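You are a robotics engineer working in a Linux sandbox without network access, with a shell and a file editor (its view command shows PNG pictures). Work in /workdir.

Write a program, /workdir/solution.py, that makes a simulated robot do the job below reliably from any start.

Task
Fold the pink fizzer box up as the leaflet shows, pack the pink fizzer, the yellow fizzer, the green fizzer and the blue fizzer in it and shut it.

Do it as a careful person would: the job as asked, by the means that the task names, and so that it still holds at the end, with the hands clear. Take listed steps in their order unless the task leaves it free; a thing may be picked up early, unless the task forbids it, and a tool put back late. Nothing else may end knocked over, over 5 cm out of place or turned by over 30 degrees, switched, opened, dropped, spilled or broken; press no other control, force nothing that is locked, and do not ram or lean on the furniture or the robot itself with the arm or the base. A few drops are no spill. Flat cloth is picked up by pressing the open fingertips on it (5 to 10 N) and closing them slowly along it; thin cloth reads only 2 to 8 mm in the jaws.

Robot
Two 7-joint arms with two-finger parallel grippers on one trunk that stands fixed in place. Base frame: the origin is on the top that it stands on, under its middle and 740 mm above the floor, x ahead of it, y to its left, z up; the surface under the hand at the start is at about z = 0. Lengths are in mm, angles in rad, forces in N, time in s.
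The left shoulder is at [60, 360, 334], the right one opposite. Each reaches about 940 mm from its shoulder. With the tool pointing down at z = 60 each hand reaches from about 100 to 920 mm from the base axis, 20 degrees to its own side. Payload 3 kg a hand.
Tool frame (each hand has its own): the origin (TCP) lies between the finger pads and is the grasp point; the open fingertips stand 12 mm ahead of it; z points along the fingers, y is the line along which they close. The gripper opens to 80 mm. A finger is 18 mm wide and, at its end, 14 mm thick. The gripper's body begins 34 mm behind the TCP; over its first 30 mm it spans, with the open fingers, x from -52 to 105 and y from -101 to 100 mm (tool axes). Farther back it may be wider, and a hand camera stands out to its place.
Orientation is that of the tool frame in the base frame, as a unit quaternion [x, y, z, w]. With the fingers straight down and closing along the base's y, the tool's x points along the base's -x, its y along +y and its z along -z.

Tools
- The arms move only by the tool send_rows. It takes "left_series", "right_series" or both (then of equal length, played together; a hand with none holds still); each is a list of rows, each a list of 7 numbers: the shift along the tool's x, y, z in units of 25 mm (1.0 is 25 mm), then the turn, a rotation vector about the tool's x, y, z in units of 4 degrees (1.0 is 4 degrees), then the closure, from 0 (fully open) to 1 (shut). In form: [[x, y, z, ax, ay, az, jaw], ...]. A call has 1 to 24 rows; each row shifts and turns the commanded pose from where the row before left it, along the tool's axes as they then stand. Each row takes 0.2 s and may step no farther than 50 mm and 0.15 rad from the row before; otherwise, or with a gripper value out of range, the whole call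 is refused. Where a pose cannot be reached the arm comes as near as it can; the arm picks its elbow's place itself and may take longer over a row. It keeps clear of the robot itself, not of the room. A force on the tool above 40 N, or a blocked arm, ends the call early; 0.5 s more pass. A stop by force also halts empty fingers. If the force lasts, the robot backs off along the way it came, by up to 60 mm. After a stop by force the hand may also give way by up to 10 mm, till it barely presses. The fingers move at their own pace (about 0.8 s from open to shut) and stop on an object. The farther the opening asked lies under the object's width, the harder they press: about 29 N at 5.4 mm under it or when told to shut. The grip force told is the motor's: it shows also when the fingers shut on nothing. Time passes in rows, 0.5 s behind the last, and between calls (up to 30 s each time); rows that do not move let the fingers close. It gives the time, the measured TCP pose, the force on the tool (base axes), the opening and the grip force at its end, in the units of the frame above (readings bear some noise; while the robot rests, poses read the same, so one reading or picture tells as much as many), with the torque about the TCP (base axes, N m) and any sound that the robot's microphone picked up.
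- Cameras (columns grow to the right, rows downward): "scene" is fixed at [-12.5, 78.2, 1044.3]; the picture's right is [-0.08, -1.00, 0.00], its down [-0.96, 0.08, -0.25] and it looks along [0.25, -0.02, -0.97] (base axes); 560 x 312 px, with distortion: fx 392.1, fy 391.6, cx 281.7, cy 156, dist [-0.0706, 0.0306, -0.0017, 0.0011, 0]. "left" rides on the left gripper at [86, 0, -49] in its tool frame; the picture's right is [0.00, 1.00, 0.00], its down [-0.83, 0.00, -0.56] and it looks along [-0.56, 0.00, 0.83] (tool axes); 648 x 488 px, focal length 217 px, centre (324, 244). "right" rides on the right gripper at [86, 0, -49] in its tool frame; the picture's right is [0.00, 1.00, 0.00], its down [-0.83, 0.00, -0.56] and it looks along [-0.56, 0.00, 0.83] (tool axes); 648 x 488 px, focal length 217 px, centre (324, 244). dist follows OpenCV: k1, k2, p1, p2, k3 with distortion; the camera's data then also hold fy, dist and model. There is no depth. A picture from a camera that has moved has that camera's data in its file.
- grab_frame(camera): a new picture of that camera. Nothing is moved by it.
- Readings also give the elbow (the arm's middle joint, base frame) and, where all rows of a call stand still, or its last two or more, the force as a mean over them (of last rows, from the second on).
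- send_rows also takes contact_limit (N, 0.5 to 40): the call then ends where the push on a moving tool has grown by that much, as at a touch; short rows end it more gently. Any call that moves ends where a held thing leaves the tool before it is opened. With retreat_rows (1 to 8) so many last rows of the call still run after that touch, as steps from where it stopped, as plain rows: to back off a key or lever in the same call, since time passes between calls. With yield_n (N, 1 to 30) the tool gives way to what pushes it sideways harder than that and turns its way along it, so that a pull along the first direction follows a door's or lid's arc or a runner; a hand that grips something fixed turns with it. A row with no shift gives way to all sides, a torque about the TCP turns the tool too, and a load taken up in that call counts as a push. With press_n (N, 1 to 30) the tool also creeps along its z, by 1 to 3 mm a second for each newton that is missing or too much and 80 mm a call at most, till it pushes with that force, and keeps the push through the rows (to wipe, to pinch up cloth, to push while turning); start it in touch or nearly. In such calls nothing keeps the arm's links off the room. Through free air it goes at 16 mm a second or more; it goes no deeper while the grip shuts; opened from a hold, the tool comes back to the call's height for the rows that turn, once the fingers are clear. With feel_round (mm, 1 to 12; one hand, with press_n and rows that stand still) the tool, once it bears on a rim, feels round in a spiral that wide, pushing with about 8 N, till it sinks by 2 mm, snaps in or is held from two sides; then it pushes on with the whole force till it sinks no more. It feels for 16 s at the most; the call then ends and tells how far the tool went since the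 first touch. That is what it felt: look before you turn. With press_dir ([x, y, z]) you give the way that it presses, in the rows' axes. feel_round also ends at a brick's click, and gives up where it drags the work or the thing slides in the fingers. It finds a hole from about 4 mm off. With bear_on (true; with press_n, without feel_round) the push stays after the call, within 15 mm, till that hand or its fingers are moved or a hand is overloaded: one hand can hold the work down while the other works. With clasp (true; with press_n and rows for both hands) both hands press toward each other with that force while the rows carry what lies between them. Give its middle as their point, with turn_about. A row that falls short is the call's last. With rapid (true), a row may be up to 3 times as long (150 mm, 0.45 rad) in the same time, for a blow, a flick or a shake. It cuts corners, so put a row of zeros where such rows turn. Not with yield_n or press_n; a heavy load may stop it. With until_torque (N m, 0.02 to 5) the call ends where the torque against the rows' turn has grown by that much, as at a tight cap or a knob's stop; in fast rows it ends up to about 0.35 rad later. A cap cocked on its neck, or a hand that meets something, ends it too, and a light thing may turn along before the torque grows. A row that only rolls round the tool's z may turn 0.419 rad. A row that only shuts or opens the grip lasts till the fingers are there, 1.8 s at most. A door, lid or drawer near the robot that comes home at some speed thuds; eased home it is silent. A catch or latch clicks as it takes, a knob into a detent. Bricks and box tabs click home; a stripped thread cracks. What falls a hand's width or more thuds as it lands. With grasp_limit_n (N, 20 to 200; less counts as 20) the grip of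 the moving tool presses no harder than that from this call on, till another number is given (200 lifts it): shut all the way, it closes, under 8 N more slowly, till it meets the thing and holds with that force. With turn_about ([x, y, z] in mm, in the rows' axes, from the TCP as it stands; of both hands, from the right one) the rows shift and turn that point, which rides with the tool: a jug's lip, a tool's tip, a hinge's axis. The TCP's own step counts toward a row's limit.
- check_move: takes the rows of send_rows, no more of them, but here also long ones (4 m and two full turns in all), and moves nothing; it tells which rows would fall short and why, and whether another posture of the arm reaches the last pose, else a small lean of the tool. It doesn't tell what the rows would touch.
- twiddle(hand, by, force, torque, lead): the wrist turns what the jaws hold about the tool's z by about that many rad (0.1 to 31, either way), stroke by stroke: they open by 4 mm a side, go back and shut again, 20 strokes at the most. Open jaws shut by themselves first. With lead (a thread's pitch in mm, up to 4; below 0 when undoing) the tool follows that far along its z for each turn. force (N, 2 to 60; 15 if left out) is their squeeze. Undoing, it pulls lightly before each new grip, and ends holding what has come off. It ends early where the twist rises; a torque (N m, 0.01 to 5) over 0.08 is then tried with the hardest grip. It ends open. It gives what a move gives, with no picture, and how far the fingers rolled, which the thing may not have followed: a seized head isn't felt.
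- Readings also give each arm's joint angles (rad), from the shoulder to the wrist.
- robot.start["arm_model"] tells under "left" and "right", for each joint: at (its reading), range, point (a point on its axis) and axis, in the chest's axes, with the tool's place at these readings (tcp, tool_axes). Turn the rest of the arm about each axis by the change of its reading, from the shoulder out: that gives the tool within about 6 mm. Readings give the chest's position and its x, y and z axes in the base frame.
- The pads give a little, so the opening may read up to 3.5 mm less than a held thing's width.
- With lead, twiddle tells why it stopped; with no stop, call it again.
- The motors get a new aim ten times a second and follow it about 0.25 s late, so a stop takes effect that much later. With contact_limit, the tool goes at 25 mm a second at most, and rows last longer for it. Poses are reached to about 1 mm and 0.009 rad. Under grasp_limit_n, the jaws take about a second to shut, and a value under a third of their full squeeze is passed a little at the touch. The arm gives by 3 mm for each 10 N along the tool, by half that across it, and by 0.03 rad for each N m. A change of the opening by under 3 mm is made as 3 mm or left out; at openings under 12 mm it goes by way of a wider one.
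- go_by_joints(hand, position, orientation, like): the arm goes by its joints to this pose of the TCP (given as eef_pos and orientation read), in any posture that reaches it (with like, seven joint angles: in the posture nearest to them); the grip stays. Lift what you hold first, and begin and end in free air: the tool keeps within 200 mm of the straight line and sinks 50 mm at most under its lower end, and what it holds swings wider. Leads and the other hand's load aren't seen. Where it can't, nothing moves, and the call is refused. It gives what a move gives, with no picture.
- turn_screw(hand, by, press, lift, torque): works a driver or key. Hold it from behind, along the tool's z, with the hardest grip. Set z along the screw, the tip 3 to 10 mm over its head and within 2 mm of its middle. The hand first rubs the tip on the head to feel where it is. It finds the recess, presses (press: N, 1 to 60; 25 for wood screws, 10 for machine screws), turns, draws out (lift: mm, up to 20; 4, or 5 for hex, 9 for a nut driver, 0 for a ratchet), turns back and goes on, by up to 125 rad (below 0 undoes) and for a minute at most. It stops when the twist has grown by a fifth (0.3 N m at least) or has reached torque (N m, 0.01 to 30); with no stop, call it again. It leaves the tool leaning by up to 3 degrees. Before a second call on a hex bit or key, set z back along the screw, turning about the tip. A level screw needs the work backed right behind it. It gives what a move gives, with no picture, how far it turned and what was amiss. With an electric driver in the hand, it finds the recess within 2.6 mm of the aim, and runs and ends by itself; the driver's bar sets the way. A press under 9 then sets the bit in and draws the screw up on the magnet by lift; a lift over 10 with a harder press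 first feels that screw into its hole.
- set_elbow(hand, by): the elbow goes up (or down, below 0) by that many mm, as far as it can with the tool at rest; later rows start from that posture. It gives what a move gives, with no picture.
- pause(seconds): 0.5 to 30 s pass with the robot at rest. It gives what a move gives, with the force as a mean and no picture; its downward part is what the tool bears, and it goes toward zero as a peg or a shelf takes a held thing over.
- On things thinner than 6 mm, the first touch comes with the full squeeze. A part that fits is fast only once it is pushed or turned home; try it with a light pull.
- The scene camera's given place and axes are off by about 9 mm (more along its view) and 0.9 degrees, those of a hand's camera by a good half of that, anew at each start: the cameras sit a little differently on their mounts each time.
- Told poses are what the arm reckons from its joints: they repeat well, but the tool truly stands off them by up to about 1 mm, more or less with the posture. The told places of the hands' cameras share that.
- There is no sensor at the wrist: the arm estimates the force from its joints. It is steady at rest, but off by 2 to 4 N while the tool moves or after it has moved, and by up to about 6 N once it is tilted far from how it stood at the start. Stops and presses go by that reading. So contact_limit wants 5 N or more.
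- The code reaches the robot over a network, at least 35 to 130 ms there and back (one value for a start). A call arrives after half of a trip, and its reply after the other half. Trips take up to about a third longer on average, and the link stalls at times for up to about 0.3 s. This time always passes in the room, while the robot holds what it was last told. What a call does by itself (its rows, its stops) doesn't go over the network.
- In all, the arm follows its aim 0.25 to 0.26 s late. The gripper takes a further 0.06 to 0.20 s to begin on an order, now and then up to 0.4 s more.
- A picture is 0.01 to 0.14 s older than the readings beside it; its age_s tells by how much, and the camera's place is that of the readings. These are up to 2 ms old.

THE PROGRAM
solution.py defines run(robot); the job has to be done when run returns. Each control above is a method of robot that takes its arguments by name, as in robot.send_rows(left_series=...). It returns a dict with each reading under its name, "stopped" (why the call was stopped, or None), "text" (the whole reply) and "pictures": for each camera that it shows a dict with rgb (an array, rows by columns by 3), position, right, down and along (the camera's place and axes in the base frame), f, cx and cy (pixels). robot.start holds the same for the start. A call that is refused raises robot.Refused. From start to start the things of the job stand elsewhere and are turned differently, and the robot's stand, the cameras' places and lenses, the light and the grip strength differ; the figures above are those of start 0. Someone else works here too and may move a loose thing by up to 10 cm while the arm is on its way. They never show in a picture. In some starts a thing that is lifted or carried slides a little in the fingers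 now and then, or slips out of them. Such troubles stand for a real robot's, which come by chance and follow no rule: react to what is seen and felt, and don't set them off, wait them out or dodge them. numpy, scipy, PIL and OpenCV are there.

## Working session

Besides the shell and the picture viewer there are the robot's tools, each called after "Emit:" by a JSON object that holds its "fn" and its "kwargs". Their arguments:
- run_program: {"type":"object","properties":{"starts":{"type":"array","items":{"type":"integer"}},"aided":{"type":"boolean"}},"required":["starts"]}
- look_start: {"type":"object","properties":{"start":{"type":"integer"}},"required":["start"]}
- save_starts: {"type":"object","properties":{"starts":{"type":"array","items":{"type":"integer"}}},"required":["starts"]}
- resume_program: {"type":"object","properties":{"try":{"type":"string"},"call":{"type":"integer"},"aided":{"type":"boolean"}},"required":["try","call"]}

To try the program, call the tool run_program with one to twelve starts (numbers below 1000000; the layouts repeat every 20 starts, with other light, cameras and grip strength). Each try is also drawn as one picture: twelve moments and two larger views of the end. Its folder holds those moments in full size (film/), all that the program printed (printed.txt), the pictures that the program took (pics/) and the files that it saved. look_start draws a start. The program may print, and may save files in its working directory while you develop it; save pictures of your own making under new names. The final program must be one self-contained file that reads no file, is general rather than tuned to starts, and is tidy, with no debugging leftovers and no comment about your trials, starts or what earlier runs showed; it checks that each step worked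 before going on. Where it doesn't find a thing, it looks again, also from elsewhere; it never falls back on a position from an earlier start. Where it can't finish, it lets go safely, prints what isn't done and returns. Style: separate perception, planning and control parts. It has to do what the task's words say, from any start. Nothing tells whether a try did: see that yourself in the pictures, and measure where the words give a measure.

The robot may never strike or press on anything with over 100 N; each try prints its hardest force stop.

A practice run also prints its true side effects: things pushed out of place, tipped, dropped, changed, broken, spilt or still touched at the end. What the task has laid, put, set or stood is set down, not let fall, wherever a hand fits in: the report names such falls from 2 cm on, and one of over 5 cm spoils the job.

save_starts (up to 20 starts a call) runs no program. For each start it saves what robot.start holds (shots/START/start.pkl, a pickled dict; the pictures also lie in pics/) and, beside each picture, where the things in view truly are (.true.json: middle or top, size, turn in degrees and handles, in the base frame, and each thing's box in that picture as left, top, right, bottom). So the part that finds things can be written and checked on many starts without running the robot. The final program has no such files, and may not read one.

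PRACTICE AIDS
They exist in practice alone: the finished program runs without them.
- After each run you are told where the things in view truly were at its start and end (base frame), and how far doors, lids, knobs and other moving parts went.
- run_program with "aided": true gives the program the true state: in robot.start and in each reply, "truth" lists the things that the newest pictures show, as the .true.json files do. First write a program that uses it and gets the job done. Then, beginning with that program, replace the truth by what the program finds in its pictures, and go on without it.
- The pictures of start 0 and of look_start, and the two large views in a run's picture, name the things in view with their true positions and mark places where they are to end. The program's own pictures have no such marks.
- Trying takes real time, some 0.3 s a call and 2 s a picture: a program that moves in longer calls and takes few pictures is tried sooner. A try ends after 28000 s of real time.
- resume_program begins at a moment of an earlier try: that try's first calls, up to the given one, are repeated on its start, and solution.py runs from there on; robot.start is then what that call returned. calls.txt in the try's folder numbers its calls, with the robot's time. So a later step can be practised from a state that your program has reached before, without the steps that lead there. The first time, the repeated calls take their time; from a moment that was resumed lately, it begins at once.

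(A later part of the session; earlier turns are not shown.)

```bash
cd /workdir && cat src/50_steps.py
```

```text
# ======================================================================================
# The steps. Each tells whether it is done, gives the hands' roles and plays them.
# Poses are in the frame of a crease: x along the flat panel, z up.
# ======================================================================================

SETTING_TIME = 9.0      # s; a fold that is held this long springs back less


def pad_at(x, z, roll=3.0, width=WIDE):
    """The outer finger's pad at a point, facing the crease."""
    return tool_at((x, 0, z), 90, 0, roll, width, (0, width / 2, TIP))


def back_at(x, z, roll=0.0, width=WIDE):
    """The inner finger's back at a point, facing the crease."""
    return tool_at((x, 0, z), 90, 0, roll, width, (0, -width / 2 - FINGER, TIP))


def flanks_at(x, z, lean=14.0, width=60.0):
    """The flanks of both fingertips at a point, facing the crease."""
    return tool_at((x, 0, z), 0, lean, 0, width, (-9, 0, TIP - 2.5))


ON_LID = Role(BLANK["lid"].frame, [tool_at((82, 0, CARD), width=WIDE)],
              manners((0, 90, 180, 270), (-18, 18)))
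ON_INNER_WALL = Role(BLANK["inner wall"].frame, [tool_at((27, 0, CARD), width=WIDE)],
                     manners(leans=(-18, 18)))
ON_WALL_TOP = Role(BLANK["front wall"].frame,
                   [tool_at((-3.5, 0, HEIGHT), 0, 40, 0, WIDE, (6.5, 0, TIP))], manners([0]))


def pinch_at(y, pitch=0.0, width=0.0):
    """Both pads on an upright wall."""
    return tool_at((0, y, 16), 90, pitch, 0, width)


def take_wall(hand, pinch):
    """Comes down astride a leaning wall and pinches it upright."""
    astride = pinch.moved(x=6).opened(54)
    hand.go(astride.raised_to(75), astride, step=20)
    hand.go(pinch.opened(16), pinch.opened(16))
    hand.grip(0)
    if not 0.5 < hand.pose.width < 6:
        raise Trouble("the wall is not in the fingers")


def leave_wall(hand):
    hand.grip(24)
    hand.go(hand.aim.moved(x=6).opened(54), hand.aim.moved(x=6, z=4).opened(54), step=4)


@dataclass(eq=False)
class Shove:
    """Slides the flat blank along a way, with one pad against a spot of its edge."""

    spot: Pose
    way: np.ndarray
    title = "shoving the blank to where the arms have room"
    SPOTS = ([(125, y, 0) for y in (-55, -15, 20, 54)] + [(123, 88, 0), (123, -92, 0)]
             + [(112, 178, 0), (112, 220, 0), (0, 290, 90), (45, 290, 90), (0, -167, -90),
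                (45, -170, -90), (99, -128, -90)])

    @classmethod
    def choices(cls):
        """For each spot, the way that the blank takes when it is pushed inward there."""
        centre, gyration, stride = np.array([0.0, 54.0, 0.0]), 145.0, 12.0
        shoves = []
        for x, y, azimuth in cls.SPOTS + [(-x, y, 180 - a) for x, y, a in cls.SPOTS if x]:
            spot = on_table(x, y, azimuth)
            inward = -heading(azimuth)
            lever = np.cross(spot.p - centre, inward)[2]
            advance = stride / (1 + (lever / gyration) ** 2)
            spin = np.degrees(advance * lever / gyration**2)
            middle, way = centre, []
            for yaw in spin * np.arange(1, 23):
                middle = middle + turn(UP, yaw - spin / 2) @ inward * advance
                way.append([*(middle - turn(UP, yaw) @ centre)[:2], yaw])
            shoves.append(cls(spot, np.array(way)))
        return shoves

    @property
    def stroke(self):
        return [on_table(*place) @ self.spot @ pad_at(0, 1.0) for place in self.way]

    def roles(self, box):
        stroke = self.stroke
        return [Role(Pose(), [self.spot @ pad_at(8, 14), stroke[len(stroke) // 2], stroke[-1]])]

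    def play(self, box, hand):
        hand.go(self.spot @ pad_at(8, 14), step=25)
        hand.go(self.spot @ pad_at(6, 1.0), step=3)
        hand.go(*self.stroke, step=7)
        st('  shoved', hand)  # DEV
        hand.go(self.stroke[-1] @ Pose((0, 5, -2)))


@dataclass(eq=False)
class Drag:
    """Slides the box along a way by one of its raised sides."""

    side: str
    way: np.ndarray
    title = "dragging the box to where the arms have room"

    @classmethod
    def choices(cls, box):
        sides = [f"{word} side" for word in HANDS if box.folds[f"{word} side"] > 50]
        shifts = np.array([shift for shift in itertools.product(range(-2, 3), repeat=3)
                           if np.gcd.reduce(shift) == 1])
        shifts = shifts / np.linalg.norm(shifts, axis=1)[:, None] * (18, 18, 6)
        return [cls(side, np.outer(np.arange(1, 17), shift)) for side in sides for shift in shifts]

    @property
    def pinch(self):
        return pinch_at(25 if self.side == "right side" else -25)

    @property
    def stroke(self):
        frame = BLANK[self.side].frame
        return [frame.inverse() @ on_table(*place) @ frame @ self.pinch for place in self.way]

    def roles(self, box):
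        stroke = self.stroke
        return [Role(BLANK[self.side].frame, [self.pinch, stroke[len(stroke) // 2], stroke[-1]])]

    def play(self, box, hand):
        take_wall(hand, self.pinch)
        hand.go(*[pose.moved(z=2) for pose in self.stroke], self.stroke[-1])
        st('  dragged', hand)  # DEV
        hand.frame = hand.frame @ self.stroke[-1] @ self.pinch.inverse()
        leave_wall(hand)


class FoldAgainstStop:
    """Folds an outer panel far over, while the other hand stops the blank's opposite edge.

    Nothing fits under a flat panel. So a pad is first pushed hard against its edge and
    draws it up by friction, while the other finger keeps the rest down. That leaves the
    edge high enough for the pad to get behind it and to take it round the crease.
    """

    PUSH, BEAR, PRISE = 28.0, 4.0, 32.0

    def __init__(self, name, opposite):
        self.name, self.opposite = name, opposite
        self.length = BLANK[name].length
        self.width = min(WIDE, self.length + 36.5)
        self.title = f"folding the {name} up"
        self.STATIONS = {"side": [(325, -170, 185), (325, 100, 0)], "wing": [(350, 10, 170)], "flap": [(390, -30, 175)]}[name.split()[-1]]

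    def done(self, box):
        return box.folds[self.name] > 74

    def prising(self, angle, reach=0.0, level=0.0):
        """The pad against the cut edge of the panel when that is bent by `angle`."""
        rise = self.length * sind(angle)
        roll = max(-6.0, -np.degrees((rise - CARD - 1.5) / (self.width + FINGER)))
        return pad_at(self.length * cosd(angle) + reach, level + rise, roll, self.width)

    def folding(self, angle):
        """The pad behind the panel's edge; it is aimed deeper by what the arms give."""
        roll = np.interp(angle, (70, 135), (5, 20))
        give = np.interp(angle, (25, 50, 135), (18, 10, 7))
        slope = min(90 - roll, 90) if angle < 90 - roll else angle
        x = self.length * cosd(angle) + CARD / 2 * sind(angle) - 9 * cosd(slope)
        z = self.length * sind(angle) + CARD / 2 * (1 - cosd(angle)) - 9 * sind(slope)
        return pad_at(x - give, max(z, 2.5), roll, 40)

    def roles(self, box):
        panel, opposite, fold = BLANK[self.name], BLANK[self.opposite], box.folds[self.opposite]
        if fold > 35:
            place = flanks_at(4, 6.2)
            above = flanks_at(opposite.length * cosd(min(fold, 70)) + 14, 16)
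        else:
            span = np.linalg.norm(panel.frame.p - opposite.frame.p) + self.length + opposite.length
            edge = opposite.length * (cosd(fold) + 0.38 * sind(fold))
            place = back_at(edge + 2, 0, -1, np.clip(2 * (275 - span), 16, WIDE))
            above = place.moved(x=14, z=14)
        return [Role(panel.frame, [pad_at(self.length + 12, 14), self.prising(self.PRISE),
                                   self.folding(90), self.folding(135)]),
                Role(opposite.frame, [above, place])]

    def play(self, box, worker, stop):
        above, place = self.roles(box)[1].keys
        together({worker: [pad_at(self.length + 12, 14)], stop: [above]}, step=20)
        stop.go(place.moved(x=12, z=1.5), place.moved(z=1), place.moved(z=-1.5), step=3)
        if box.folds[self.name] < 5:
            with suppress(Halted):
                self.prise(worker)
            stop.go(place.moved(z=-1.5), step=3)
        start = max(box.folds[self.name], 12)
        worker.go(self.folding(start).moved(x=30, z=12), self.folding(start).moved(x=26), step=4)
        worker.go(*[self.folding(angle) for angle in np.linspace(start, 137, 20)], step=6)
        worker.drive.wait(SETTING_TIME)
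        st('  fold', worker, stop, pt=(0, 20, 12))  # DEV
        worker.go(*[self.folding(angle) for angle in range(130, 70, -7)])
        stop.go(above, step=8)

    def prise(self, hand):
        hand.go(self.prising(0, 8, 4), self.prising(0, 7, -1.5), step=3)
        level = hand.pose.apply((0, self.width / 2, TIP))[2]
        reach = -14.0
        for _ in range(6):
            hand.go(self.prising(0, reach, level - self.BEAR / STIFFNESS), step=1.5)
            if hand.force[0] > self.PUSH - 3:
                break
            reach -= min(8.0, 2 * (self.PUSH - hand.force[0]) / STIFFNESS)
            level -= 0.7 * (self.BEAR - hand.force[2]) / STIFFNESS
        st('  push %.0f %.1f' % (reach, level), hand, pt=(0, self.width / 2, 12))  # DEV
        hand.go(*[self.prising(angle, reach, level) for angle in np.linspace(0, self.PRISE, 15)])
        st('  up', hand, pt=(0, self.width / 2, 12))  # DEV
        hand.go(hand.aim.moved(x=8 - reach, z=12), step=4)
        st('  prised', hand, pt=(0, self.width / 2, 12))  # DEV


class FoldEar:
    """Sweeps an ear in with shut fingers, while the other hand holds the far end down."""

    STATIONS = [(335, -170, 180)]

    def __init__(self, name, hold):
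        self.name, self.hold, self.title = name, hold, f"turning the {name} in"

    def done(self, box):
        return box.folds[self.name] > 48

    def sweep(self, box):
        ear, poses = BLANK[self.name], []
        for angle in range(-16, 132, 7):
            side = box.folds[ear.parent] + np.interp(angle, (0, 20, 60, 135), (0, 6, 4, -5))
            root = np.array([81.5 + 38 * cosd(side), 70.7, 20])
            point = root + 38 * heading(90 + angle) + 15 * heading(angle)
            poses.append(tool_at(point * (*np.sign(ear.crease), 1), width=0))
        return poses

    def roles(self, box):
        sweep = self.sweep(box)
        return [Role(Pose(), [sweep[0], sweep[-1]], manners((0, 90, 180, 270))), self.hold]

    def play(self, box, worker, holder):
        holder.press(*self.hold.keys, 22)
        sweep = self.sweep(box)
        worker.go(sweep[0].raised_to(75), *sweep, step=25)
        st('  ear', worker, holder)  # DEV
        worker.go(*sweep[:9:-2])


class RaiseFront:
    """Raises the front wall and hooks its top, so that this will pass over the ears.

    One hand tilts the blank by a side for a moment, so that the other gets under the edge.
    """

    title = "raising the front wall"
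    LIFT = 24.0
    STATIONS = [(335, -170, 180)]

    def __init__(self, word):
        self.side, self.sign = f"{word} side", 1 if word == "right" else -1

    def done(self, box):
        return box.folds["front wall"] > 38 and box.folds["wall top"] > 40

    def behind_strip(self, wall, slope):
        """Near the edge of the strip that the wall top and the inner wall make."""
        lower = max(slope, 70)
        x = 43 * cosd(wall) + 50 * cosd(slope) - 9 * cosd(lower) + CARD / 2 * sind(slope)
        z = 43 * sind(wall) + 50 * sind(slope) - 9 * sind(lower) + CARD / 2 * (1 - cosd(slope))
        return flanks_at(x - 4, max(z, 9.5), 20, 10).moved(y=52 * self.sign)

    def behind_wall(self, wall):
        return flanks_at(36 * cosd(wall) - 2, max(36 * sind(wall), 12), 20, 10).moved(y=52 * self.sign)

    def roles(self, box):
        return [Role(BLANK["front wall"].frame, [self.behind_strip(0, 0).moved(x=20),
                                                 self.behind_strip(45, 135), self.behind_wall(90)]),
                Role(BLANK[self.side].frame, [pinch_at(45 * self.sign, 8 * self.sign)])]

    def play(self, box, worker, holder):
        pinch, start = self.roles(box)[1].keys[0], self.behind_strip(0, 0)
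        take_wall(holder, pinch)
        together({holder: [pinch.moved(z=self.LIFT)], worker: [start.moved(x=22, z=12)]}, step=12)
        worker.go(start.moved(x=18), start, step=4)
        together({holder: [pinch], worker: [self.behind_strip(11, 28)]}, step=4)
        st('  lowered', worker, holder)  # DEV
        worker.go(*[self.behind_strip(*shape) for shape in np.linspace((11, 28), (60, 90), 10)])
        st('  raised', worker, holder)  # DEV
        hook = [self.behind_strip(*shape) for shape in np.linspace((60, 90), (35, 158), 12)]
        worker.go(*hook)
        worker.drive.wait(SETTING_TIME)
        st('  hooked', worker, holder)  # DEV
        worker.go(hook[-1].moved(x=25, z=12), self.behind_wall(0).moved(x=24, z=35),
                  self.behind_wall(0).moved(x=20), step=8)
        st('  back', worker)  # DEV
        worker.go(*[self.behind_wall(wall) for wall in range(20, 91, 7)], step=6)
        st('  up', worker, holder)  # DEV
        worker.go(self.behind_wall(70).moved(x=24), step=6)
        leave_wall(holder)


class RollFront:
    """Stands the front wall up, rolls the inner wall over the ears and pinches its tabs home."""

    title = "rolling the inner wall over the ears"
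    STATIONS = [(380, -200, 178)]

    def done(self, box):
        return min(box.folds[name] for name in ("front wall", "wall top", "inner wall")) > 60

    @staticmethod
    def raising(wall):
        return pad_at(36 * cosd(wall), max(33, CARD / 2 + 36 * sind(wall)), 30, 37)

    @staticmethod
    def tucking(dip):
        """The outer pad on the front wall, the inner one on the inner wall."""
        x, roll = -7 - 25 * cosd(dip) - CARD / 2 * sind(dip), np.interp(dip, (-25, 0, 60), (30, 15, 0))
        width = (2 - x) / cosd(roll)
        return tool_at((x, 0, 44.5 - 25 * sind(dip)), 90, 0, roll, width, (0, -width / 2, TIP))

    def roles(self, box):
        return [Role(BLANK["front wall"].frame,
                     [self.raising(50).moved(x=55), self.tucking(-25), self.tucking(60)]), ON_LID]

    def play(self, box, worker, holder):
        holder.press(*ON_LID.keys, 22)
        worker.go(self.raising(50).moved(x=55), step=15)
        worker.go(*[self.raising(wall) for wall in range(50, 89, 6)], step=6)
        st('  raised', worker, holder)  # DEV
        for part in np.array_split(np.arange(-22.5, 91, 7.5), 4):  # DEV
            worker.go(*[self.tucking(angle) for angle in part], step=3)
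            st('  tuck%d' % part[-1], worker)  # DEV
        worker.grip(0)
        st('  shut', worker)  # DEV
        worker.grip(30)
        st('  open', worker)  # DEV


def lid_point(back_wall, slope, radius):
    """A point on the lid's outside, in the frame of the back wall's crease."""
    wall = BLANK["back wall"].length
    return (wall * cosd(back_wall) + radius * cosd(slope) + CARD / 2 * sind(slope),
            wall * sind(back_wall) + radius * sind(slope) + CARD / 2 * (1 - cosd(slope)))


class RaiseBack:
    """Draws the lid up by its flap, then gets behind it and stands the back wall up."""

    title = "raising the back wall"
    STATIONS = [(390, -190, 178)]

    def done(self, box):
        return box.folds["back wall"] > 32

    @staticmethod
    def ridge(angle):
        return lid_point(min(angle, 90), angle + min(14, 0.76 * angle), BLANK["lid"].length)

    def drawing(self, angle):
        x, z = self.ridge(angle)
        return tool_at((x - min(4, angle), 0, z), 90, 0, -0.4 * angle, 0, (0, 0, TIP + 9))

    def pushing(self, angle):
        x, z = self.ridge(angle)
        return back_at(x - 2, max(14, z - 16), 20, np.interp(angle, (25, 70), (0, WIDE)))

    def roles(self, box):
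        start = self.drawing(0) if box.folds["back wall"] < 7 else self.pushing(10).moved(x=20)
        return [Role(BLANK["back wall"].frame, [start, self.drawing(38), self.pushing(6), self.pushing(96)]),
                ON_WALL_TOP]

    def play(self, box, worker, holder):
        holder.press(*ON_WALL_TOP.keys, 22)
        st('  held', holder)  # DEV
        if box.folds["back wall"] < 7:
            take_wall(worker, self.drawing(0))
            st('  pinched', worker)  # DEV
            worker.go(*[self.drawing(angle) for angle in range(0, 39, 2)], step=12)
            st('  drawn', worker, holder)  # DEV
            worker.go(*[self.drawing(angle).moved(x=5) for angle in range(36, 9, -4)], step=15)
            worker.grip(40)
            worker.go(worker.aim.moved(z=40), worker.aim.moved(x=70, z=40), step=20)
        worker.go(self.pushing(6).moved(x=35, z=30), self.pushing(4).moved(x=30), self.pushing(4), step=10)
        st('  behind', worker)  # DEV
        worker.go(*[self.pushing(angle) for angle in range(6, 97, 5)], step=18)
        st('  pushed', worker, holder)  # DEV
        worker.go(*[self.pushing(angle).moved(x=10) for angle in range(90, 29, -10)], step=25)


class Shut:
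    """One hand brings the lid down from behind; the other holds the box, then guides the flap in."""

    title = "shutting the lid"
    STATIONS = [(390, -190, 178)]

    def done(self, box):
        return box.folds["back wall"] + box.folds["lid"] > 174 and box.folds["lid flap"] > 70

    @staticmethod
    def pushing(box, slope):
        wall, lid = box.folds["back wall"], box.folds["lid"]
        wall = np.interp(slope, (wall + lid, max(105, wall + lid + 1)), (wall, 90))
        return back_at(*lid_point(wall, slope, np.interp(slope, (90, 150), (122, 90))), 30)

    @staticmethod
    def cupping(gape, squeeze=0.0):
        """One pad behind the back wall, the other finger on the lid."""
        return pad_at(CARD / 2 - squeeze, 36, gape + 6.5)

    @staticmethod
    def guiding(x, z):
        return flanks_at(x, z, 40, 40)

    def roles(self, box):
        slope = min(box.folds["back wall"] + box.folds["lid"], 150)
        return [Role(BLANK["back wall"].frame, [self.pushing(box, slope - 12), self.pushing(box, 135),
                                                self.cupping(24), self.cupping(0)]),
                ON_WALL_TOP]

    def play(self, box, closer, guide):
        slope = min(box.folds["back wall"] + box.folds["lid"], 150)
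        guide.press(*ON_WALL_TOP.keys, 20)
        closer.go(*[self.pushing(box, angle) for angle in np.arange(slope - 12, 116, 6)], step=20)
        st('  over', closer, guide)  # DEV
        for angle in (122, 129, 136, 143):
            closer.go(self.pushing(box, angle), step=5)
            st('  lid%d' % angle, closer)  # DEV
        guide.go(ON_WALL_TOP.keys[0].moved(z=5), self.guiding(25, 70), step=8)
        for gape in (30, 25, 21):
            closer.go(self.cupping(gape), step=4)
            st('  gape%d' % gape, closer)  # DEV
        together({guide: [self.guiding(5, 74), self.guiding(-18, 67)], closer: [self.cupping(21), self.cupping(21, 3)]}, step=3)
        st('  flap', closer, guide)  # DEV
        together({guide: [self.guiding(-18, 61)], closer: [self.cupping(17, 3)]}, step=2)
        for gape in (13, 9):
            closer.go(self.cupping(gape, 3), step=1.5)
            st('  gape%d' % gape, closer, guide)  # DEV
        guide.go(self.guiding(8, 61), self.guiding(8, 38), self.guiding(-1, 38), step=6)
        for gape in (4, 0, -4):
            closer.go(self.cupping(gape, 5), step=1.5)
            st('  gape%d' % gape, closer, guide)  # DEV
        together({guide: [self.guiding(15, 45)], closer: [self.cupping(4, -8).moved(z=5)]}, step=3)
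        st('  free', closer, guide)  # DEV
```

```bash
cd /workdir && cat src/30_planning.py src/40_control.py src/60_job.py
```

```text
# ======================================================================================
# Planning: which hand does what and in which posture, and where the box should lie
# ======================================================================================

TRAVEL_HEIGHT = 250.0
WATCH = {"left": tool_at((350, 130, TRAVEL_HEIGHT), 90, -15),
         "right": tool_at((400, -220, TRAVEL_HEIGHT), -90, -15)}
ASIDE = {hand: tool_at((330, 330 * side, 400), 90 * side) for hand, side in OWN_SIDE.items()}


class Trouble(Exception):
    """A step could not be planned or did not go as planned."""


def manners(spins=(0, 180), leans=(0,)):
    """Ways of holding the hand, turned and leant about its fingertips, that do the same work."""
    return [Pose((0, 0, TIP - 6.5 * abs(sind(lean))), turn(UP, spin) @ turn((0, 1, 0), lean))
            @ Pose((0, 0, -TIP)) for spin in spins for lean in leans]


def held(pose, manner):
    return (pose @ manner).opened(pose.width)


def entry_over(hand, pose):
    """Where a hand travels to before it comes down to a pose."""
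    if pose.p[2] >= TRAVEL_HEIGHT:
        return pose
    return pose.raised_to(TRAVEL_HEIGHT).moved(y=25 * OWN_SIDE[hand])


@dataclass
class Role:
    """One hand's part in a step: its key poses, in a frame that is fixed to the box."""

    frame: Pose
    keys: list
    manners: list = field(default_factory=manners)
    hands: tuple = HANDS


@dataclass
class Course:
    """A way to play a role: the postures that can pass through all of its poses."""

    hand: str
    manner: Pose
    entry: Pose
    postures: np.ndarray    # at the entry
    spheres: np.ndarray     # by pose, posture and sphere
    merit: np.ndarray

    def only(self, index):
        return replace(self, postures=self.postures[index], spheres=self.spheres[:, index],
                       merit=self.merit[index])


def goals_of(cast):
    return {course.hand: (course.entry, course.postures) for course in cast}


def arm_gaps(first, second, snug=False):
    """The least gap between two arms for each pair of their sphere sets.

    With `snug`, the two hands themselves only have to stay out of each other.
    """
    a, b = first.reshape(-1, 3), second.reshape(-1, 3)
    squares = (a * a).sum(1)[:, None] + (b * b).sum(1) - 2 * a @ b.T
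    count, links = len(Arm.RADII), len(Arm.LINKS)
    gaps = np.sqrt(np.abs(squares)).reshape(-1, count, len(b) // count, count)
    gaps -= (Arm.RADII[:, None] + Arm.RADII)[:, None]
    hands = gaps[:, links:, :, links:]
    hands += 100 * (hands > -7) if snug else 10
    return gaps.min(1).min(-1).reshape(first.shape[:-2] + second.shape[:-2])


class Planner:
    def __init__(self, start):
        self.arms = {hand: Arm(hand, start) for hand in HANDS}
        self.watching = {hand: self.easy_posture(hand, WATCH[hand]) for hand in HANDS}
        self.aside = {hand: self.easy_posture(hand, ASIDE[hand]) for hand in HANDS}
        self.set_obstacles(np.zeros((0, 3)))

    def set_obstacles(self, points):
        """Takes the surface points of all that must not be touched; adds the trunk."""
        self.obstacles = cKDTree(np.vstack([points, TRUNK]))
        idle = [self.course(hand, Pose(), [pose[hand]]) for hand in HANDS for pose in (WATCH, ASIDE)]
        self.idle = [course for course in idle if course]

    def clearance(self, spheres):
        distance = self.obstacles.query(spheres, distance_upper_bound=120)[0]
        return (distance - Arm.RADII).min(-1)

    def course(self, hand, manner, keys, spare=0):
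        """The postures in which a hand can go through these poses, or None."""
        arm = self.arms[hand]
        poses = [held(pose, manner) for pose in [entry_over(hand, keys[0])] + keys]
        q = arm.postures(poses[0], 90)
        q = q[(abs(q[:, 0] - 0.8) < 1.7) & (abs(q[:, 2]) < 1.3) & (abs(q[:, 4]) < 1.75)
              & (arm.margin(q) > 0.22 + 0.02 * spare)]
        track = [q[::1 + len(q) // 8]]
        for pose in poses[1:]:
            q = arm.nearest(pose, track[-1]) if len(q) else None
            if q is None:
                return None
            track.append(q)
        track = np.array(track)
        spheres = arm.spheres(track).astype(np.float32)
        margin, room = arm.margin(track).min(0), self.clearance(spheres).min(0)
        good = ((margin > 0.12 + 0.04 * spare) & (room > 8 + 6 * spare)
                & (abs(np.diff(track, axis=0)).max((0, 2)) < 1.3)
                & (spheres[:, :, :len(Arm.LINKS), 2].min((0, 2)) > 130))
        if not good.any():
            return None
        merit = (100 * np.minimum(margin, 0.4) + 0.6 * np.minimum(room, 40)
                 - 8 * abs(track[..., [2, 4]]).max(0).sum(1))
        return Course(hand, manner, poses[0], track[0], spheres, merit).only(good)

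    def cast(self, frame, roles, spare=0):
        """Gives each role a hand and a posture. Returns the two hands' courses, or None.

        The higher `spare`, the more room has to be left to spare.
        """
        options = []
        for role in roles:
            keys = [frame @ role.frame @ key for key in role.keys]
            courses = [self.course(hand, manner, keys, spare)
                       for hand in role.hands for manner in role.manners]
            options.append([course for course in courses if course])
            if not options[-1]:
                return None
        if len(roles) == 1:
            options.append(self.idle)
        casts = []
        for a, b in itertools.product(*options):
            if a.hand != b.hand and (a.entry.p[1] - b.entry.p[1]) * OWN_SIDE[a.hand] > -90:
                gaps = np.minimum(arm_gaps(a.spheres[0], b.spheres[0], True),
                                  arm_gaps(a.spheres[1:], b.spheres[1:], True).min((0, 2)))
                merit = np.minimum(gaps, 70) + a.merit[:, None] + b.merit
                merit[gaps < 10 + 8 * spare] = -np.inf
                i, j = np.unravel_index(merit.argmax(), merit.shape)
                if np.isfinite(merit[i, j]):
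                    casts.append((merit[i, j], (a.only(i), b.only(j))))
        for _, cast in sorted(casts, key=lambda entry: -entry[0])[:4]:
            if self.route(self.watching, goals_of(cast))[1] > 3:
                return cast
        return None

    def easy_posture(self, hand, pose):
        """The posture for a pose in free air with the elbow upright."""
        q = self.arms[hand].postures(pose, 300)
        q = q[(abs(q[:, 0] - 0.8) < 1.9) & (self.arms[hand].margin(q) > 0.22)]
        if not len(q):
            raise Trouble("a pose is out of reach")
        return q[np.argmin(abs(q[:, 2]) + 0.3 * abs(q[:, 4]))]

    def route(self, now, goals):
        """Orders the joint moves to `goals` (hand: pose and posture), stepping aside if need be.

        Returns the moves and the least gap on the way.
        """
        direct = [(hand, *goal) for hand, goal in goals.items()]
        aside = [(hand, ASIDE[hand], self.aside[hand]) for hand in goals]
        best = (), -np.inf
        for count in range(len(aside) + 1):
            for first, then in itertools.product(itertools.permutations(aside, count),
                                                 itertools.permutations(direct)):
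                state, least = dict(now), np.inf
                for hand, _, posture in first + then:
                    swept = self.arms[hand].spheres(np.linspace(state[hand], posture, 16)[1:])
                    still = self.arms[OTHER[hand]].spheres(state[OTHER[hand]])
                    least = min(least, arm_gaps(swept, still).min(), self.clearance(swept).min())
                    state[hand] = posture
                if least > best[1]:
                    best = first + then, least
            if best[1] > 8:
                break
        return best


class Floor:
    """The room that the blank has on the table, by its place (x, y, yaw)."""

    LOW, CELL, SHAPE = np.array([-200, -800, 0]), np.array([10, 10, 5]), (110, 170, 72)
    MARGIN = 22.0

    def __init__(self, obstacles, box):
        taken = np.zeros(self.SHAPE[:2], bool)
        cells = self.cells(np.vstack([obstacles[obstacles[:, 2] < 70], ARM_FEET]))
        taken[cells[:2]] = True
        distance = ndimage.distance_transform_edt(~taken) * self.CELL[0]
        distance = np.pad(distance, 32)
        points = replace(box, x=0, y=0, yaw=0).edge_points(25)
        self.room = np.zeros(self.SHAPE, np.float32)
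        for k in range(self.SHAPE[2]):
            shifts = np.unique(np.rint(points @ turn(UP, 5 * k)[:2].T / 10).astype(int) + 32, axis=0)
            self.room[..., k] = np.min([distance[i:i + self.SHAPE[0], j:j + self.SHAPE[1]]
                                        for i, j in shifts], 0)

    def cells(self, places):
        i, j, k = np.moveaxis(np.rint((places - self.LOW) / self.CELL).astype(int), -1, 0)
        return i.clip(0, self.SHAPE[0] - 1), j.clip(0, self.SHAPE[1] - 1), k % self.SHAPE[2]

    def explore(self, place, ways, allowed, depth=5):
        """Searches breadth first where the blank gets by sliding along parts of the ways.

        `ways` holds shifts in the blank's own frame, by way and stride; `allowed` tells which
        of them can be made first. Returns the places, how many slides each takes, and the
        way and stride of its first slide.
        """
        places, firsts, found = np.array([place], float), None, []
        seen = np.zeros(np.array(self.SHAPE) // 2, bool)
        for count in range(1, depth + 1):
            x, y, yaw = places.T[..., None, None]
            ends = np.stack([x + cosd(yaw) * ways[..., 0] - sind(yaw) * ways[..., 1],
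                             y + sind(yaw) * ways[..., 0] + cosd(yaw) * ways[..., 1],
                             yaw + ways[..., 2]], -1)
            least = np.minimum(self.MARGIN, self.room[self.cells(places)])[:, None, None]
            clear = np.minimum.accumulate(self.room[self.cells(ends)] >= least, -1)
            clear &= (abs(ends[..., 0] - 360) < 160) & (abs(ends[..., 1]) < 330)
            origin, way, stride = np.nonzero(clear & allowed if count == 1 else clear)
            order = np.argsort(stride, kind="stable")
            places = ends[origin, way, stride][order]
            firsts = (np.c_[way, stride] if count == 1 else firsts[origin])[order]
            cells = np.ravel_multi_index(np.array(self.cells(places)) // 2, seen.shape)
            cells, index = np.unique(cells, return_index=True)
            index = index[~seen.flat[cells]]
            seen.flat[cells] = True
            places, firsts = places[index], firsts[index]
            found.append((places, np.full(len(places), count), firsts))
        return map(np.concatenate, zip(*found))


def apart(places, place):
    """How far places (x, y, yaw) of the box are from one, a degree counting as 3 mm."""
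    shift = np.asarray(places, float) - place
    return np.hypot(np.hypot(shift[..., 0], shift[..., 1]), 3 * wrap(shift[..., 2]))


def plan_slide(planner, box, steps, slides, spare):
    """The first slide toward a place where the arms have room for one of the steps."""
    floor = Floor(planner.obstacles.data, box)
    ways = np.array([slide.way for slide in slides])
    allowed = np.ones(ways.shape[:2], bool)
    cramped = [box.place]
    for _ in range(25):
        places, counts, firsts = floor.explore(box.place, ways, allowed)
        cost = (70 * counts + 0.25 * apart(places, box.place)
                + np.min([apart(places, station) for station in steps[0].STATIONS], 0))
        cost[floor.room[floor.cells(places)] < floor.MARGIN] = np.inf
        for i in np.argsort(cost)[:np.isfinite(cost).sum()]:
            if apart(cramped, places[i]).min() > 12 + 0.25 * len(cramped):
                there = box.placed(places[i])
                if any(planner.cast(there.frame, step.roles(there), spare) for step in steps):
                    break
                cramped.append(places[i])
        else:
            break
        way, stride = firsts[i]
        slide = replace(slides[way], way=ways[way, :stride + 1])
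        cast = planner.cast(box.frame, slide.roles(box))
        log('   slide',way,stride,'to',places[i],'in',counts[i],'tested',len(cramped),bool(cast))  # DEV
        if cast:
            return slide
        allowed[way, stride // 2:] = False
    raise Trouble("no place was found where the arms have room")


# ======================================================================================
# Control: the two hands, driven by poses
# ======================================================================================

STIFFNESS = 2.6     # N for each mm by which a hand is aimed into what it touches


class Halted(Trouble):
    """A move ended early."""


class Drive:
    """Turns poses in the base frame into the robot's calls and keeps its readings."""

    def __init__(self, robot):
        self.robot, self.reading, self.heard = robot, robot.start, ""
        self.aims = {hand: self.pose(hand) for hand in HANDS}

    def pose(self, hand):
        return Pose(self.reading[f"{hand}_eef_pos"],
                    Rotation.from_quat(self.reading[f"{hand}_orientation"]).as_matrix(),
                    self.reading[f"{hand}_width"])

    def postures(self):
        return {hand: np.array(self.reading[f"{hand}_joint angles"]) for hand in HANDS}

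    def picture(self, camera):
        return self.robot.grab_frame(camera=camera)["pictures"][camera]

    def move(self, paths, step=40.0, **options):
        """Takes each hand through its poses, `step` mm a row; the hands keep in step."""
        rows = {hand: [] for hand in paths}
        for goals in zip(*paths.values()):
            legs = []
            for hand, goal in zip(paths, goals):
                aim = self.aims[hand]
                self.aims[hand] = goal.opened(aim.width if goal.width is None else goal.width)
                legs.append((hand, aim.R.T @ (goal.p - aim.p),
                             Rotation.from_matrix(aim.R.T @ goal.R).as_rotvec()))
            count = int(np.ceil(max(max(np.linalg.norm(shift) / step,
                                        np.linalg.norm(spin) / 0.13, 1)
                                    for _, shift, spin in legs)))
            for hand, shift, spin in legs:
                closure = float(np.clip(1 - self.aims[hand].width / WIDE, 0, 1))
                for i in range(count):
                    ahead = Rotation.from_rotvec(-spin * i / count).apply(shift / count)
                    rows[hand].append([*(ahead / 25).tolist(),
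                                       *(np.degrees(spin) / count / 4).tolist(), closure])
        for i in range(0, max(map(len, rows.values())), 24):
            self._call(self.robot.send_rows, **options,
                       **{f"{hand}_series": series[i:i + 24] for hand, series in rows.items()})

    def by_joints(self, hand, pose, posture):
        if abs(self.postures()[hand] - posture).max() > 0.02:
            self.aims[hand] = pose.opened(self.aims[hand].width)
            self._call(self.robot.go_by_joints, hand=hand, position=pose.p.tolist(),
                       orientation=Rotation.from_matrix(pose.R).as_quat().tolist(),
                       like=posture.tolist())

    def wait(self, seconds):
        self._call(self.robot.pause, seconds=seconds)

    def _call(self, control, **arguments):
        try:
            self.reading = control(**arguments)
            self.heard += self.reading["text"]
            reason = self.reading["stopped"]
            if "out of reach" in self.reading["text"]:
                reason = "out of reach"
        except self.robot.Refused as refusal:
            reason = f"refused: {refusal}"
        if reason:
            for hand in HANDS:
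                self.aims[hand] = self.pose(hand).opened(self.aims[hand].width)
            raise Halted(reason)


@dataclass(eq=False)
class Hand:
    """A hand as a step sees it: in the frame of its role, whatever the manner in which it is held."""

    drive: Drive
    name: str
    frame: Pose
    manner: Pose

    def outward(self, pose):
        return held(self.frame @ pose, self.manner)

    def inward(self, pose):
        return held(self.frame.inverse() @ pose, self.manner.inverse())

    @property
    def aim(self):
        return self.inward(self.drive.aims[self.name])

    @property
    def pose(self):
        return self.inward(self.drive.pose(self.name))

    @property
    def force(self):
        return self.frame.R.T @ self.drive.reading[f"{self.name}_ft_force"]

    def go(self, *poses, **options):
        together({self: poses}, **options)

    def grip(self, width):
        self.go(self.aim.opened(width))

    def press(self, pose, force):
        """Comes down to a pose in touch and bears on it."""
        self.go(pose.moved(z=14), step=25)
        idle = self.force[2]
        self.go(pose.moved(z=-0.6 * force / STIFFNESS), step=3)
        missing = force - (self.force[2] - idle)
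        if missing > 0.85 * force:
            raise Trouble("the hand found nothing to bear on")
        self.go(self.aim.moved(z=-missing / STIFFNESS), step=2)


def together(paths, **options):
    drive = next(iter(paths)).drive
    drive.move({hand.name: [hand.outward(pose) for pose in poses]
                for hand, poses in paths.items()}, **options)


# ======================================================================================
# The job
# ======================================================================================

class Job:
    def __init__(self, robot):
        self.drive = Drive(robot)
        self.planner = Planner(robot.start)
        self.eyes = Eyes(robot.start)
        self.box = None

    def travel(self, goals):
        moves, gap = self.planner.route(self.drive.postures(), goals)
        if gap < -8:
            raise Trouble("there is no clear way for the arms")
        for move in moves:
            self.drive.by_joints(*move)

    def rise(self):
        """Takes the hands straight up out of the box, then apart to the travel height."""
        low = {hand: aim for hand, aim in self.drive.aims.items() if aim.p[2] < TRAVEL_HEIGHT - 15}
        if low:
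            self.drive.move({hand: [aim.raised_to(80)] for hand, aim in low.items()}, step=25)
            with suppress(Halted):
                self.drive.move({hand: [entry_over(hand, aim).opened(WIDE)]
                                 for hand, aim in low.items()})

    def look(self):
        self.rise()
        self.travel({hand: (WATCH[hand], self.planner.watching[hand]) for hand in HANDS})
        self.box = self.eyes.look(self.drive)
        self.planner.set_obstacles(self.eyes.obstacles)

    def enter(self, roles):
        """Brings the hands over the first poses of their roles."""
        cast = self.planner.cast(self.box.frame, roles)
        if not cast:
            raise Trouble("the arms have no room for it")
        self.travel(goals_of(cast))
        hands = [Hand(self.drive, course.hand, self.box.frame @ role.frame, course.manner)
                 for course, role in zip(cast, roles)]
        together({hand: [role.keys[0].raised_to(90)] for hand, role in zip(hands, roles)})
        return hands

    def next_move(self, steps):
        """One of the steps, or else a slide of the box that makes room for them."""
        for spare in (1, 0):
            for step in steps:
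                if self.planner.cast(self.box.frame, step.roles(self.box), spare):
                    return step
            with suppress(Trouble):
                slides = Drag.choices(self.box) or Shove.choices()
                return plan_slide(self.planner, self.box, steps, slides, spare + 1)
        raise Trouble("no place was found where the arms have room")
```

```bash
cd /workdir && cat dev/shim.py dev/f0.py dev/f1.py dev/mk dev/lg dev/env.py; ls runs | tail -12; ls start0/pics
```

```text
# ---------------------------------------------------------------- development only
import pickle, time, traceback
np.set_printoptions(precision=1,suppress=True,linewidth=200)
LOG=open('log.txt','w')
def log(*a): print(*a,file=LOG,flush=True)
SH={'left side':'Ls','right side':'Rs','left front ear':'LFe','right front ear':'RFe','left back ear':'LBe','right back ear':'RBe','front wall':'fw','wall top':'wt','inner wall':'iw','back wall':'bw','lid':'lid','left lid wing':'Lw','right lid wing':'Rw','lid flap':'fl'}
NC=[0]; TRUTH={}; LOOKS=[]; SHOWN={}
def note(r):
    for t in r.get('truth',[]): TRUTH[t['name']]=t
def true_box():
    t=TRUTH['pink fizzer box']
    return Box(*t['centre'][:2],t['yaw'],{n:TRUTH.get('pink fizzer box '+n,{}).get('now',0.) for n in CREASES})
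def true_obstacles(T):
    P=[np.array([(730,y,z) for y in range(-700,700,25) for z in range(0,600,25)],float)]
    for n,t in T.items():
        if n.startswith('pink fizzer box') or 'size' not in t: continue
        a,b,h=t['size']; F=on_table(*t['centre'][:2],t['yaw']); h=t['foot_top_z'][1]
        X,Y=[v.ravel() for v in np.meshgrid(np.linspace(-a/2,a/2,int(a/15)+2),np.linspace(-b/2,b/2,41 if h>200 else int(b/15)+2))]
        P.append(F.apply(np.c_[X,Y,h*(1-abs(Y)/(b/2)) if h>200 else h+0*X]))
    c=(576,-122) if T.get('fizzer tray',{'centre':[0,0]})['centre'][1]>480 else (605,-370)
    P+=[np.array(_ring((*c,z),r)) for r,z in((105,10),(80,35),(45,50))]
    return np.vstack(P)
def st(tag,*hands,pt=(0,0,12),full=False):
    b=true_box(); t=TRUTH['pink fizzer box']; now={SH[n]:round(v) for n,v in b.folds.items()}; now['box']='%d,%d,%d/%d/%d'%(*t['centre'],t['yaw'],t['tilt'])
    o=['%s=%s'%(k,v) for k,v in now.items() if (SHOWN.get(k)!=v if k=='box' else abs(SHOWN.get(k,0)-v)>1)]; SHOWN.update({k:now[k] for k in now if '%s=%s'%(k,now[k]) in o})
    log(tag,*['%s%s w%.0f F%s'%(h.name[0],h.pose.apply(pt if h is hands[0] else (0,0,12)),h.pose.width,h.force.round().astype(int)) for h in hands],*o)
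_call=Drive._call
def call(s,control,**kw):
    NC[0]+=1
    try: _call(s,control,**kw)
    except Halted as e: log('   HALT',str(e)[:90]); raise
    finally:
        note(s.reading)
        for l in s.reading.get('text','').split('\n'):
            if not l.startswith(('left_','right_','chest','time_s','left joints','right joints','stops so','stopped in')): log('   !',l.replace(' out of reach, approached as far as the arm can','')[:130])
Drive._call=call
def picture(s,c):
    NC[0]+=1; r=s.robot.grab_frame(camera=c); note(r); return r['pictures'][c]
Drive.picture=picture
class TrueEyes:
    def __init__(s,start): note(start)
    def look(s,drive):
        pics={c:{k:v for k,v in drive.picture(c).items() if k!='rgb'} for c in HANDS}
        LOOKS.append(dict(pics=pics,truth=dict(TRUTH),reading={k:v for k,v in drive.reading.items() if k not in('pictures','truth','text')})); pickle.dump(LOOKS,open('looks.pkl','wb'))
        s.obstacles=true_obstacles(TRUTH); st('look t=%.0f n=%d'%(drive.reading['time_s'],NC[0]),full=True)
        return true_box()
if 'Eyes' not in globals(): Eyes=TrueEyes
def jq(job):
    q=job.drive.postures(); A=job.planner.arms; S={h:A[h].spheres(q[h]) for h in HANDS}
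    log('   gap %.0f'%arm_gaps(*S.values()),*['%s m%.2f room %.0f'%(h[0],A[h].margin(q[h]),job.planner.clearance(S[h])) for h in HANDS])
def mn(m):
    y=m.R[:,1]; return 'abcd'[round(np.degrees(np.arctan2(-y[0],y[1]))/90)%4]+('' if m.R[2,2]>.99 else '+-'[int(m.R[2,0]>0)])
def do(job,steps,n=2):
    m=10
    while steps:=[s for s in steps if not s.done(job.box)]:
        if not n or not m: return False
        t=time.time(); step=job.next_move(steps); n-=step in steps; m-=1
        log('==',step.title,'%.1fs'%(time.time()-t),step.way[-1] if hasattr(step,'way') else '')
        try:
            hands=job.enter(step.roles(job.box)); log('   cast',*[h.name[0]+mn(h.manner) for h in hands]); jq(job)
            step.play(job.box,*hands)
        except Trouble as e: log('   TROUBLE',str(e)[:40])
        job.look()
    return True
def stages():
    F=FoldAgainstStop
    return [[F('right side','left side'),F('left side','right side')],[FoldEar(e,h) for e in CREASES if 'ear' in e for h in(ON_INNER_WALL,ON_LID)['front' in e:]],[RaiseFront('left'),RaiseFront('right')],[RollFront()],
      [F('right lid wing','left lid wing'),F('left lid wing','right lid wing')],[F('lid flap','front wall')],[RaiseBack()],[Shut()]]
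def run(robot):
    job=Job(robot); job.look()
    for s in stages()[:UPTO]:
        if not do(job,s,len(s)): break
UPTO=4
cat src/[1-6]*.py dev/shim.py dev/f0.py dev/$1.py > solution.py; python3 -m py_compile solution.py
cut -c1-220 $(ls -d runs/* | tail -1)/log.txt
import glob,sys,os,pickle
os.environ['OPENBLAS_NUM_THREADS']='1'
os.chdir('/workdir'); sys.path.insert(0,'dev')
exec(compile(''.join(open(f).read() for f in sorted(glob.glob('src/[1-6]*.py')))+open('dev/shim.py').read().replace("open('log.txt','w')","sys.stdout"),'solution.py','exec'))
from lay import layout
def start(s): return pickle.load(open(f'shots/{s}/start.pkl','rb'))
def world(s):
    T=layout(s); P=Planner(start(s)); P.set_obstacles(true_obstacles(T)); t=T['pink fizzer box']
    return P,Box(*t['centre'][:2],t['yaw'])
def desc(c):
    if not c: return '--'
    return '%s%s,%s/%d'%(c[0].hand[0],mn(c[0].manner),mn(c[1].manner),arm_gaps(c[0].spheres[1:],c[1].spheres[1:],True).min())
def why(P,hand,flip,keys):
    arm=P.arms[hand]; entry=keys[0]
    if entry.p[2]<TRAVEL_HEIGHT: entry=entry.raised_to(TRAVEL_HEIGHT).moved(y=25*OWN_SIDE[hand])
    c=P.course(hand,flip,keys)
    if c: return 'ok%d'%len(c.merit)
    poses=[held(p,flip) for p in [entry]+keys]; q=arm.postures(poses[0],90)
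    if not len(q): return 'reach'
    q=q[(abs(q[:,0]-.8)<1.7)&(abs(q[:,2])<1.3)&(abs(q[:,4])<1.75)]
    if not len(q): return 'odd'
    def lim(q): return 'q%d'%(1+np.minimum(q-arm.limits[:,0],arm.limits[:,1]-q)[arm.margin(q).argmax()].argmin())
    if arm.margin(q).max()<.25: return lim(q)
    q=q[arm.margin(q)>.25]
    for i,p in enumerate(poses):
        q=arm.nearest(p,q)
        if q is None: return 'reach%d'%i
        if arm.margin(q).max()<.1: return lim(q)+'@%d'%i
        q=q[arm.margin(q)>.1]; S=arm.spheres(q); c=P.clearance(S)
        if c.max()<8:
            S=S[c.argmax()]; d,j=P.obstacles.query(S); k=(d-Arm.RADII).argmin(); return 'room@%d:s%d%s'%(i,k,P.obstacles.data[j[k]].astype(int))
        q=q[c>8]
    return '?'
def explain(P,b,roles): return ' ; '.join(' '.join(why(P,h,f,[b.frame@r.frame@k for k in r.keys]) for h in r.hands for f in r.manners) for r in roles)
def outline(b):
    pl=b.placements(); out=[]
    for n,p in BLANK.items():
        o=p.outline; o=np.vstack([np.linspace(a,c,4) for a,c in zip(o,np.roll(o,1,0))]); out.append(pl[n].apply(np.c_[o,np.full(len(o),1.5)]))
    return np.vstack(out)
def free(P,b):
    o=outline(b); return min(P.obstacles.query(o)[0].min(),np.hypot(o[:,0]-60,abs(o[:,1])-360).min()-95)
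def fmap(P,b,steps,fds,xs=range(480,239,-30),ys=range(90,-241,-30)):
    for x in xs:
        row=[]
        for fd in fds:
            o=''
            for y in ys:
                c=replace(b,x=x,y=y,yaw=fd+90)
                o+='.' if free(P,c)<12 else '%x'%sum(2**i for i,s in enumerate(steps) if P.cast(c.frame,s.roles(c)))
            row.append(o)
        print(x,*row)
class W:
    def __init__(s,st,f={}): s.st,s.f=st if isinstance(st,list) else [st],f
    def ok(s,P,b):
        b=b.folded(s.f); return any(P.cast(b.frame,t.roles(b),SP[0]) for t in s.st)
def fmap(P,b,steps,fds,xs=range(480,239,-30),ys=range(90,-241,-30)):
    from multiprocessing import Pool
    global _cell
    FL=Floor(P.obstacles.data,b)
    def _cell(a):
        c=replace(b,x=a[0],y=a[2],yaw=a[1]+90)
        return '.' if FL.room[FL.cells(c.place)]<15 else '%x'%sum(2**i for i,s in enumerate(steps) if s.ok(P,c))
    with Pool(2) as p:
        for x in xs: print(x,*[''.join(p.map(_cell,[(x,fd,y) for y in ys])) for fd in fds])
def gaps(P,b,roles):
    O=[[c for h in r.hands for f in r.manners if (c:=P.course(h,f,[b.frame@r.frame@k for k in r.keys]))] for r in roles]
    return ' '.join('%s%s,%s:%d'%(a.hand[0],mn(a.manner),mn(c.manner),np.minimum(arm_gaps(a.spheres[0],c.spheres[0]),arm_gaps(a.spheres[1:],c.spheres[1:]).min((0,2))).max()) for a,c in itertools.product(*O) if a.hand!=c.hand and (a.entry.p[1]-c.entry.p[1])*OWN_SIDE[a.hand]>-90)
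SP=[2]
051_start13
052_start13
053_start13
054_start13
055_start13
056_start13
057_start13
058_start13
059_start13
060_start13
061_start13
062_start13
000_left.json
000_left.png
000_right.json
000_right.png
000_scene.json
000_scene.png
```

```bash
cd /workdir && cut -c1-200 runs/061_start13/log.txt | tail -32; echo; cut -c1-200 runs/062_start13/log.txt; ls runs/061_start13 runs/061_start13/pics runs/061_start13/film; cat dev/mont.py
```

```text
look t=345 n=103 Rs=82 RBe=1 box=386,-209,2/175/0
== turning the right back ear in 0.1s 
   cast lb ra-
   gap 11 l m0.96 room inf r m0.13 room inf
  ear l[50.7 57.2 20.3] w0 F[0 1 1] r[82.7  0.3  3.5] w80 F[-1 -4 23] Rs=80 RBe=143
look t=372 n=117 Rs=74 RBe=73
== turning the left front ear in 0.1s 
   cast lb rb+
   gap 99 l m1.07 room 54 r m0.26 room inf
  ear l[-50.2 -56.6  20.2] w0 F[ 0 -1 -1] r[82.3  0.3  3.4] w80 F[-3 -8 21] LFe=144
look t=396 n=131 Ls=76 LFe=73
== raising the front wall 0.0s 
   cast la rc
   gap 136 l m0.80 room 26 r m0.38 room 75
  pinched r[  0.2 -45.   15.8] w3 F[-1  1  0] Ls=90 box=388,-208,2/175/0
  under l[ 94.9 -52.    3.2] w9 F[ 8  0 -2] r[  0.7 -47.6  39.5] w3 F[-2 -5  0] Ls=83 box=389,-212,15/175/7
  lowered l[ 88.3 -51.9  16.7] w9 F[6 1 0] r[  0.2 -46.8  15.7] w3 F[ 0 -6  1] fw=10 wt=12 iw=10 Ls=89 box=387,-211,2/175/0
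  raised l[ 31.4 -51.7  72. ] w9 F[ 3  1 -1] r[ -0.2 -45.3  16.2] w3 F[-2 -2  1] fw=56 wt=31 iw=8 RFe=77 LFe=87 box=387,-209,2/175/1
look t=428 n=150 fw=24 wt=16 iw=1 RFe=72 Ls=82 LFe=74 box=387,-208,2/175/0
== rolling the front wall over 0.1s 
   cast la rb+
   gap 209 l m0.58 room 96 r m0.26 room inf
  raised l[22.8  0.2 70. ] w43 F[ 2  0 -3] r[81.7  0.2  3.5] w80 F[-1 -7 20] fw=82 wt=29 iw=6 RFe=87 LFe=87 box=387,-208,2/175/1
  tip45 l[ 5.9 -0.  62. ] w43 F[1 1 2] fw=92 wt=34 iw=10 RFe=100 Ls=76 LFe=98 box=387,-208,2/175/0
  tip75 l[-2.5 -0.1 48.3] w44 F[ 1  3 10] wt=31 iw=42 Rs=76 RFe=102 Ls=78
  tuck22 l[-15.1  -1.9  38.7] w32 F[ 2 -2  9] wt=24 iw=86 Rs=81 RFe=94 Ls=80 LFe=93 box=388,-208,2/175/0
  tuck45 l[-14.1  -1.7  34.9] w30 F[ 2  1 17] iw=96 RFe=92
  tuck67 l[-11.1  -1.7  33.1] w26 F[ 0  2 23] fw=89 iw=107 RFe=89 Ls=82 LFe=89
  tuck90 l[-8.9 -1.8 33. ] w21 F[-4  3 25] wt=26 iw=112 Rs=84 Ls=84
  shut l[-7.6 -1.7 32.7] w18 F[-2  2 25] wt=30 iw=114
  open l[-7.9 -2.2 34.1] w30 F[-2  3  1] fw=86 wt=28 iw=104
look t=464 n=172 fw=50 wt=16 iw=63 Rs=82 RFe=80 Ls=82 LFe=81 box=385,-214,2/175/0

look t=396 n=2 Rs=74 RFe=72 RBe=73 Ls=76 LFe=73 LBe=74 box=386,-209,2/175/0
== raising the front wall 0.1s 
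   cast la rc
   gap 137 l m0.80 room 25 r m0.37 room 75
  lowered l[ 88.6 -51.8  17.3] w9 F[ 4  1 -1] r[  0.6 -46.5  16.1] w3 F[-1 -2  3] fw=12 wt=10 iw=9 Ls=89 box=387,-211,2/175/0
  raised l[ 27.  -51.5  73.9] w9 F[ 3  1 -1] r[ -0.1 -45.1  15.8] w3 F[-3  0 -1] fw=63 wt=24 iw=7 RFe=80 LFe=88 box=387,-209,2/175/1
  hooked l[  2.7 -53.8  47.4] w9 F[ 9  6 23] r[  0.8 -47.4  15.3] w3 F[-1 -7 -1] fw=92 iw=1 RFe=97 LFe=113 box=388,-211,2/175/0
  back l[ 62.5 -52.8   9.8] w9 F[5 1 6] fw=39 iw=8 RFe=72 LFe=86 box=388,-210,2/175/0
  up l[  7.4 -52.1  30.2] w9 F[ 8  2 -2] r[  0.4 -47.2  15.7] w3 F[ 0 -5  0] fw=91 wt=20 iw=1 RFe=94 LFe=90 box=387,-211,2/175/0
look t=447 n=25 fw=52 RFe=74 Ls=82 LFe=81 box=384,-215,2/175/0
   slide 83 3 to [ 340.4 -163.   183. ] in 1 tested 1 True
== dragging the box to where the arms have room 3.1s [ 48. -48.   8.]
   cast rc
   gap 201 l m0.44 room inf r m0.38 room 85
  dragged r[-45.7  34.6  15.8] w3 F[-1  0  0] Ls=90 LFe=87 box=341,-162,2/-177/0
look t=466 n=40 Ls=82 LFe=81
== raising the front wall 0.0s 
   cast la rc
   gap 42 l m0.51 room 71 r m0.32 room inf
  lowered l[ 88.  -52.1  16.5] w10 F[ 0  1 -2] r[  0.  -45.1  15.8] w3 F[-3  2  2] fw=50 Ls=90 LFe=87 box=342,-162,2/-177/0
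   HALT out of reach
   ! left hand: row 4 (row 4: the arm would meet the other arm; short by 10.0 mm and 0.0 rad)
   TROUBLE out of reach
look t=492 n=56 Ls=74 LFe=74 box=340,-163,2/-177/0
runs/061_start13:
calls.txt
film
film.png
log.txt
looks.pkl
pics
printed.txt
solution.py

runs/061_start13/film:
00_128s.png
01_147s.png
02_167s.png
03_188s.png
04_213s.png
05_240s.png
06_267s.png
07_298s.png
08_337s.png
09_377s.png
10_421s.png
11_465s.png

runs/061_start13/pics:
097_right.json
097_right.png
098_left.json
098_left.png
099_right.json
099_right.png
118_left.json
118_left.png
119_right.json
119_right.png
137_left.json
137_left.png
138_right.json
138_right.png
154_left.json
154_left.png
155_right.json
155_right.png
170_left.json
170_left.png
171_right.json
171_right.png
185_left.json
185_left.png
186_right.json
186_right.png
201_left.json
201_left.png
202_right.json
202_right.png
215_left.json
215_left.png
216_right.json
216_right.png
230_left.json
230_left.png
231_right.json
231_right.png
245_left.json
245_left.png
246_right.json
246_right.png
266_left.json
266_left.png
267_right.json
267_right.png
289_left.json
289_left.png
290_right.json
290_right.png
import sys,cv2,numpy as np,glob,os
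def mont(files,cols=3,w=560,out='w/a.png',flip=True):
    ims=[]
    for f in files:
        m=cv2.imread(f)
        if flip and ('left' in os.path.basename(f) or 'right' in os.path.basename(f)): m=m[::-1,::-1].copy()
        m=cv2.resize(m,(w,int(m.shape[0]*w/m.shape[1])),interpolation=cv2.INTER_AREA if w<m.shape[1] else cv2.INTER_CUBIC)
        cv2.putText(m,os.path.basename(f)[:-4],(4,16),0,0.5,(0,255,255),1); ims.append(m)
    rows=[]
    for i in range(0,len(ims),cols):
        r=ims[i:i+cols]; h=max(m.shape[0] for m in r)
        r=[np.pad(m,((0,h-m.shape[0]),(0,0),(0,0))) for m in r]+[np.zeros((h,w,3),np.uint8)]*(cols-len(r))
        rows.append(np.hstack(r))
    cv2.imwrite(out,np.vstack(rows))
if __name__=='__main__':
    mont(sys.argv[3:],int(sys.argv[1]),int(sys.argv[2]))
```

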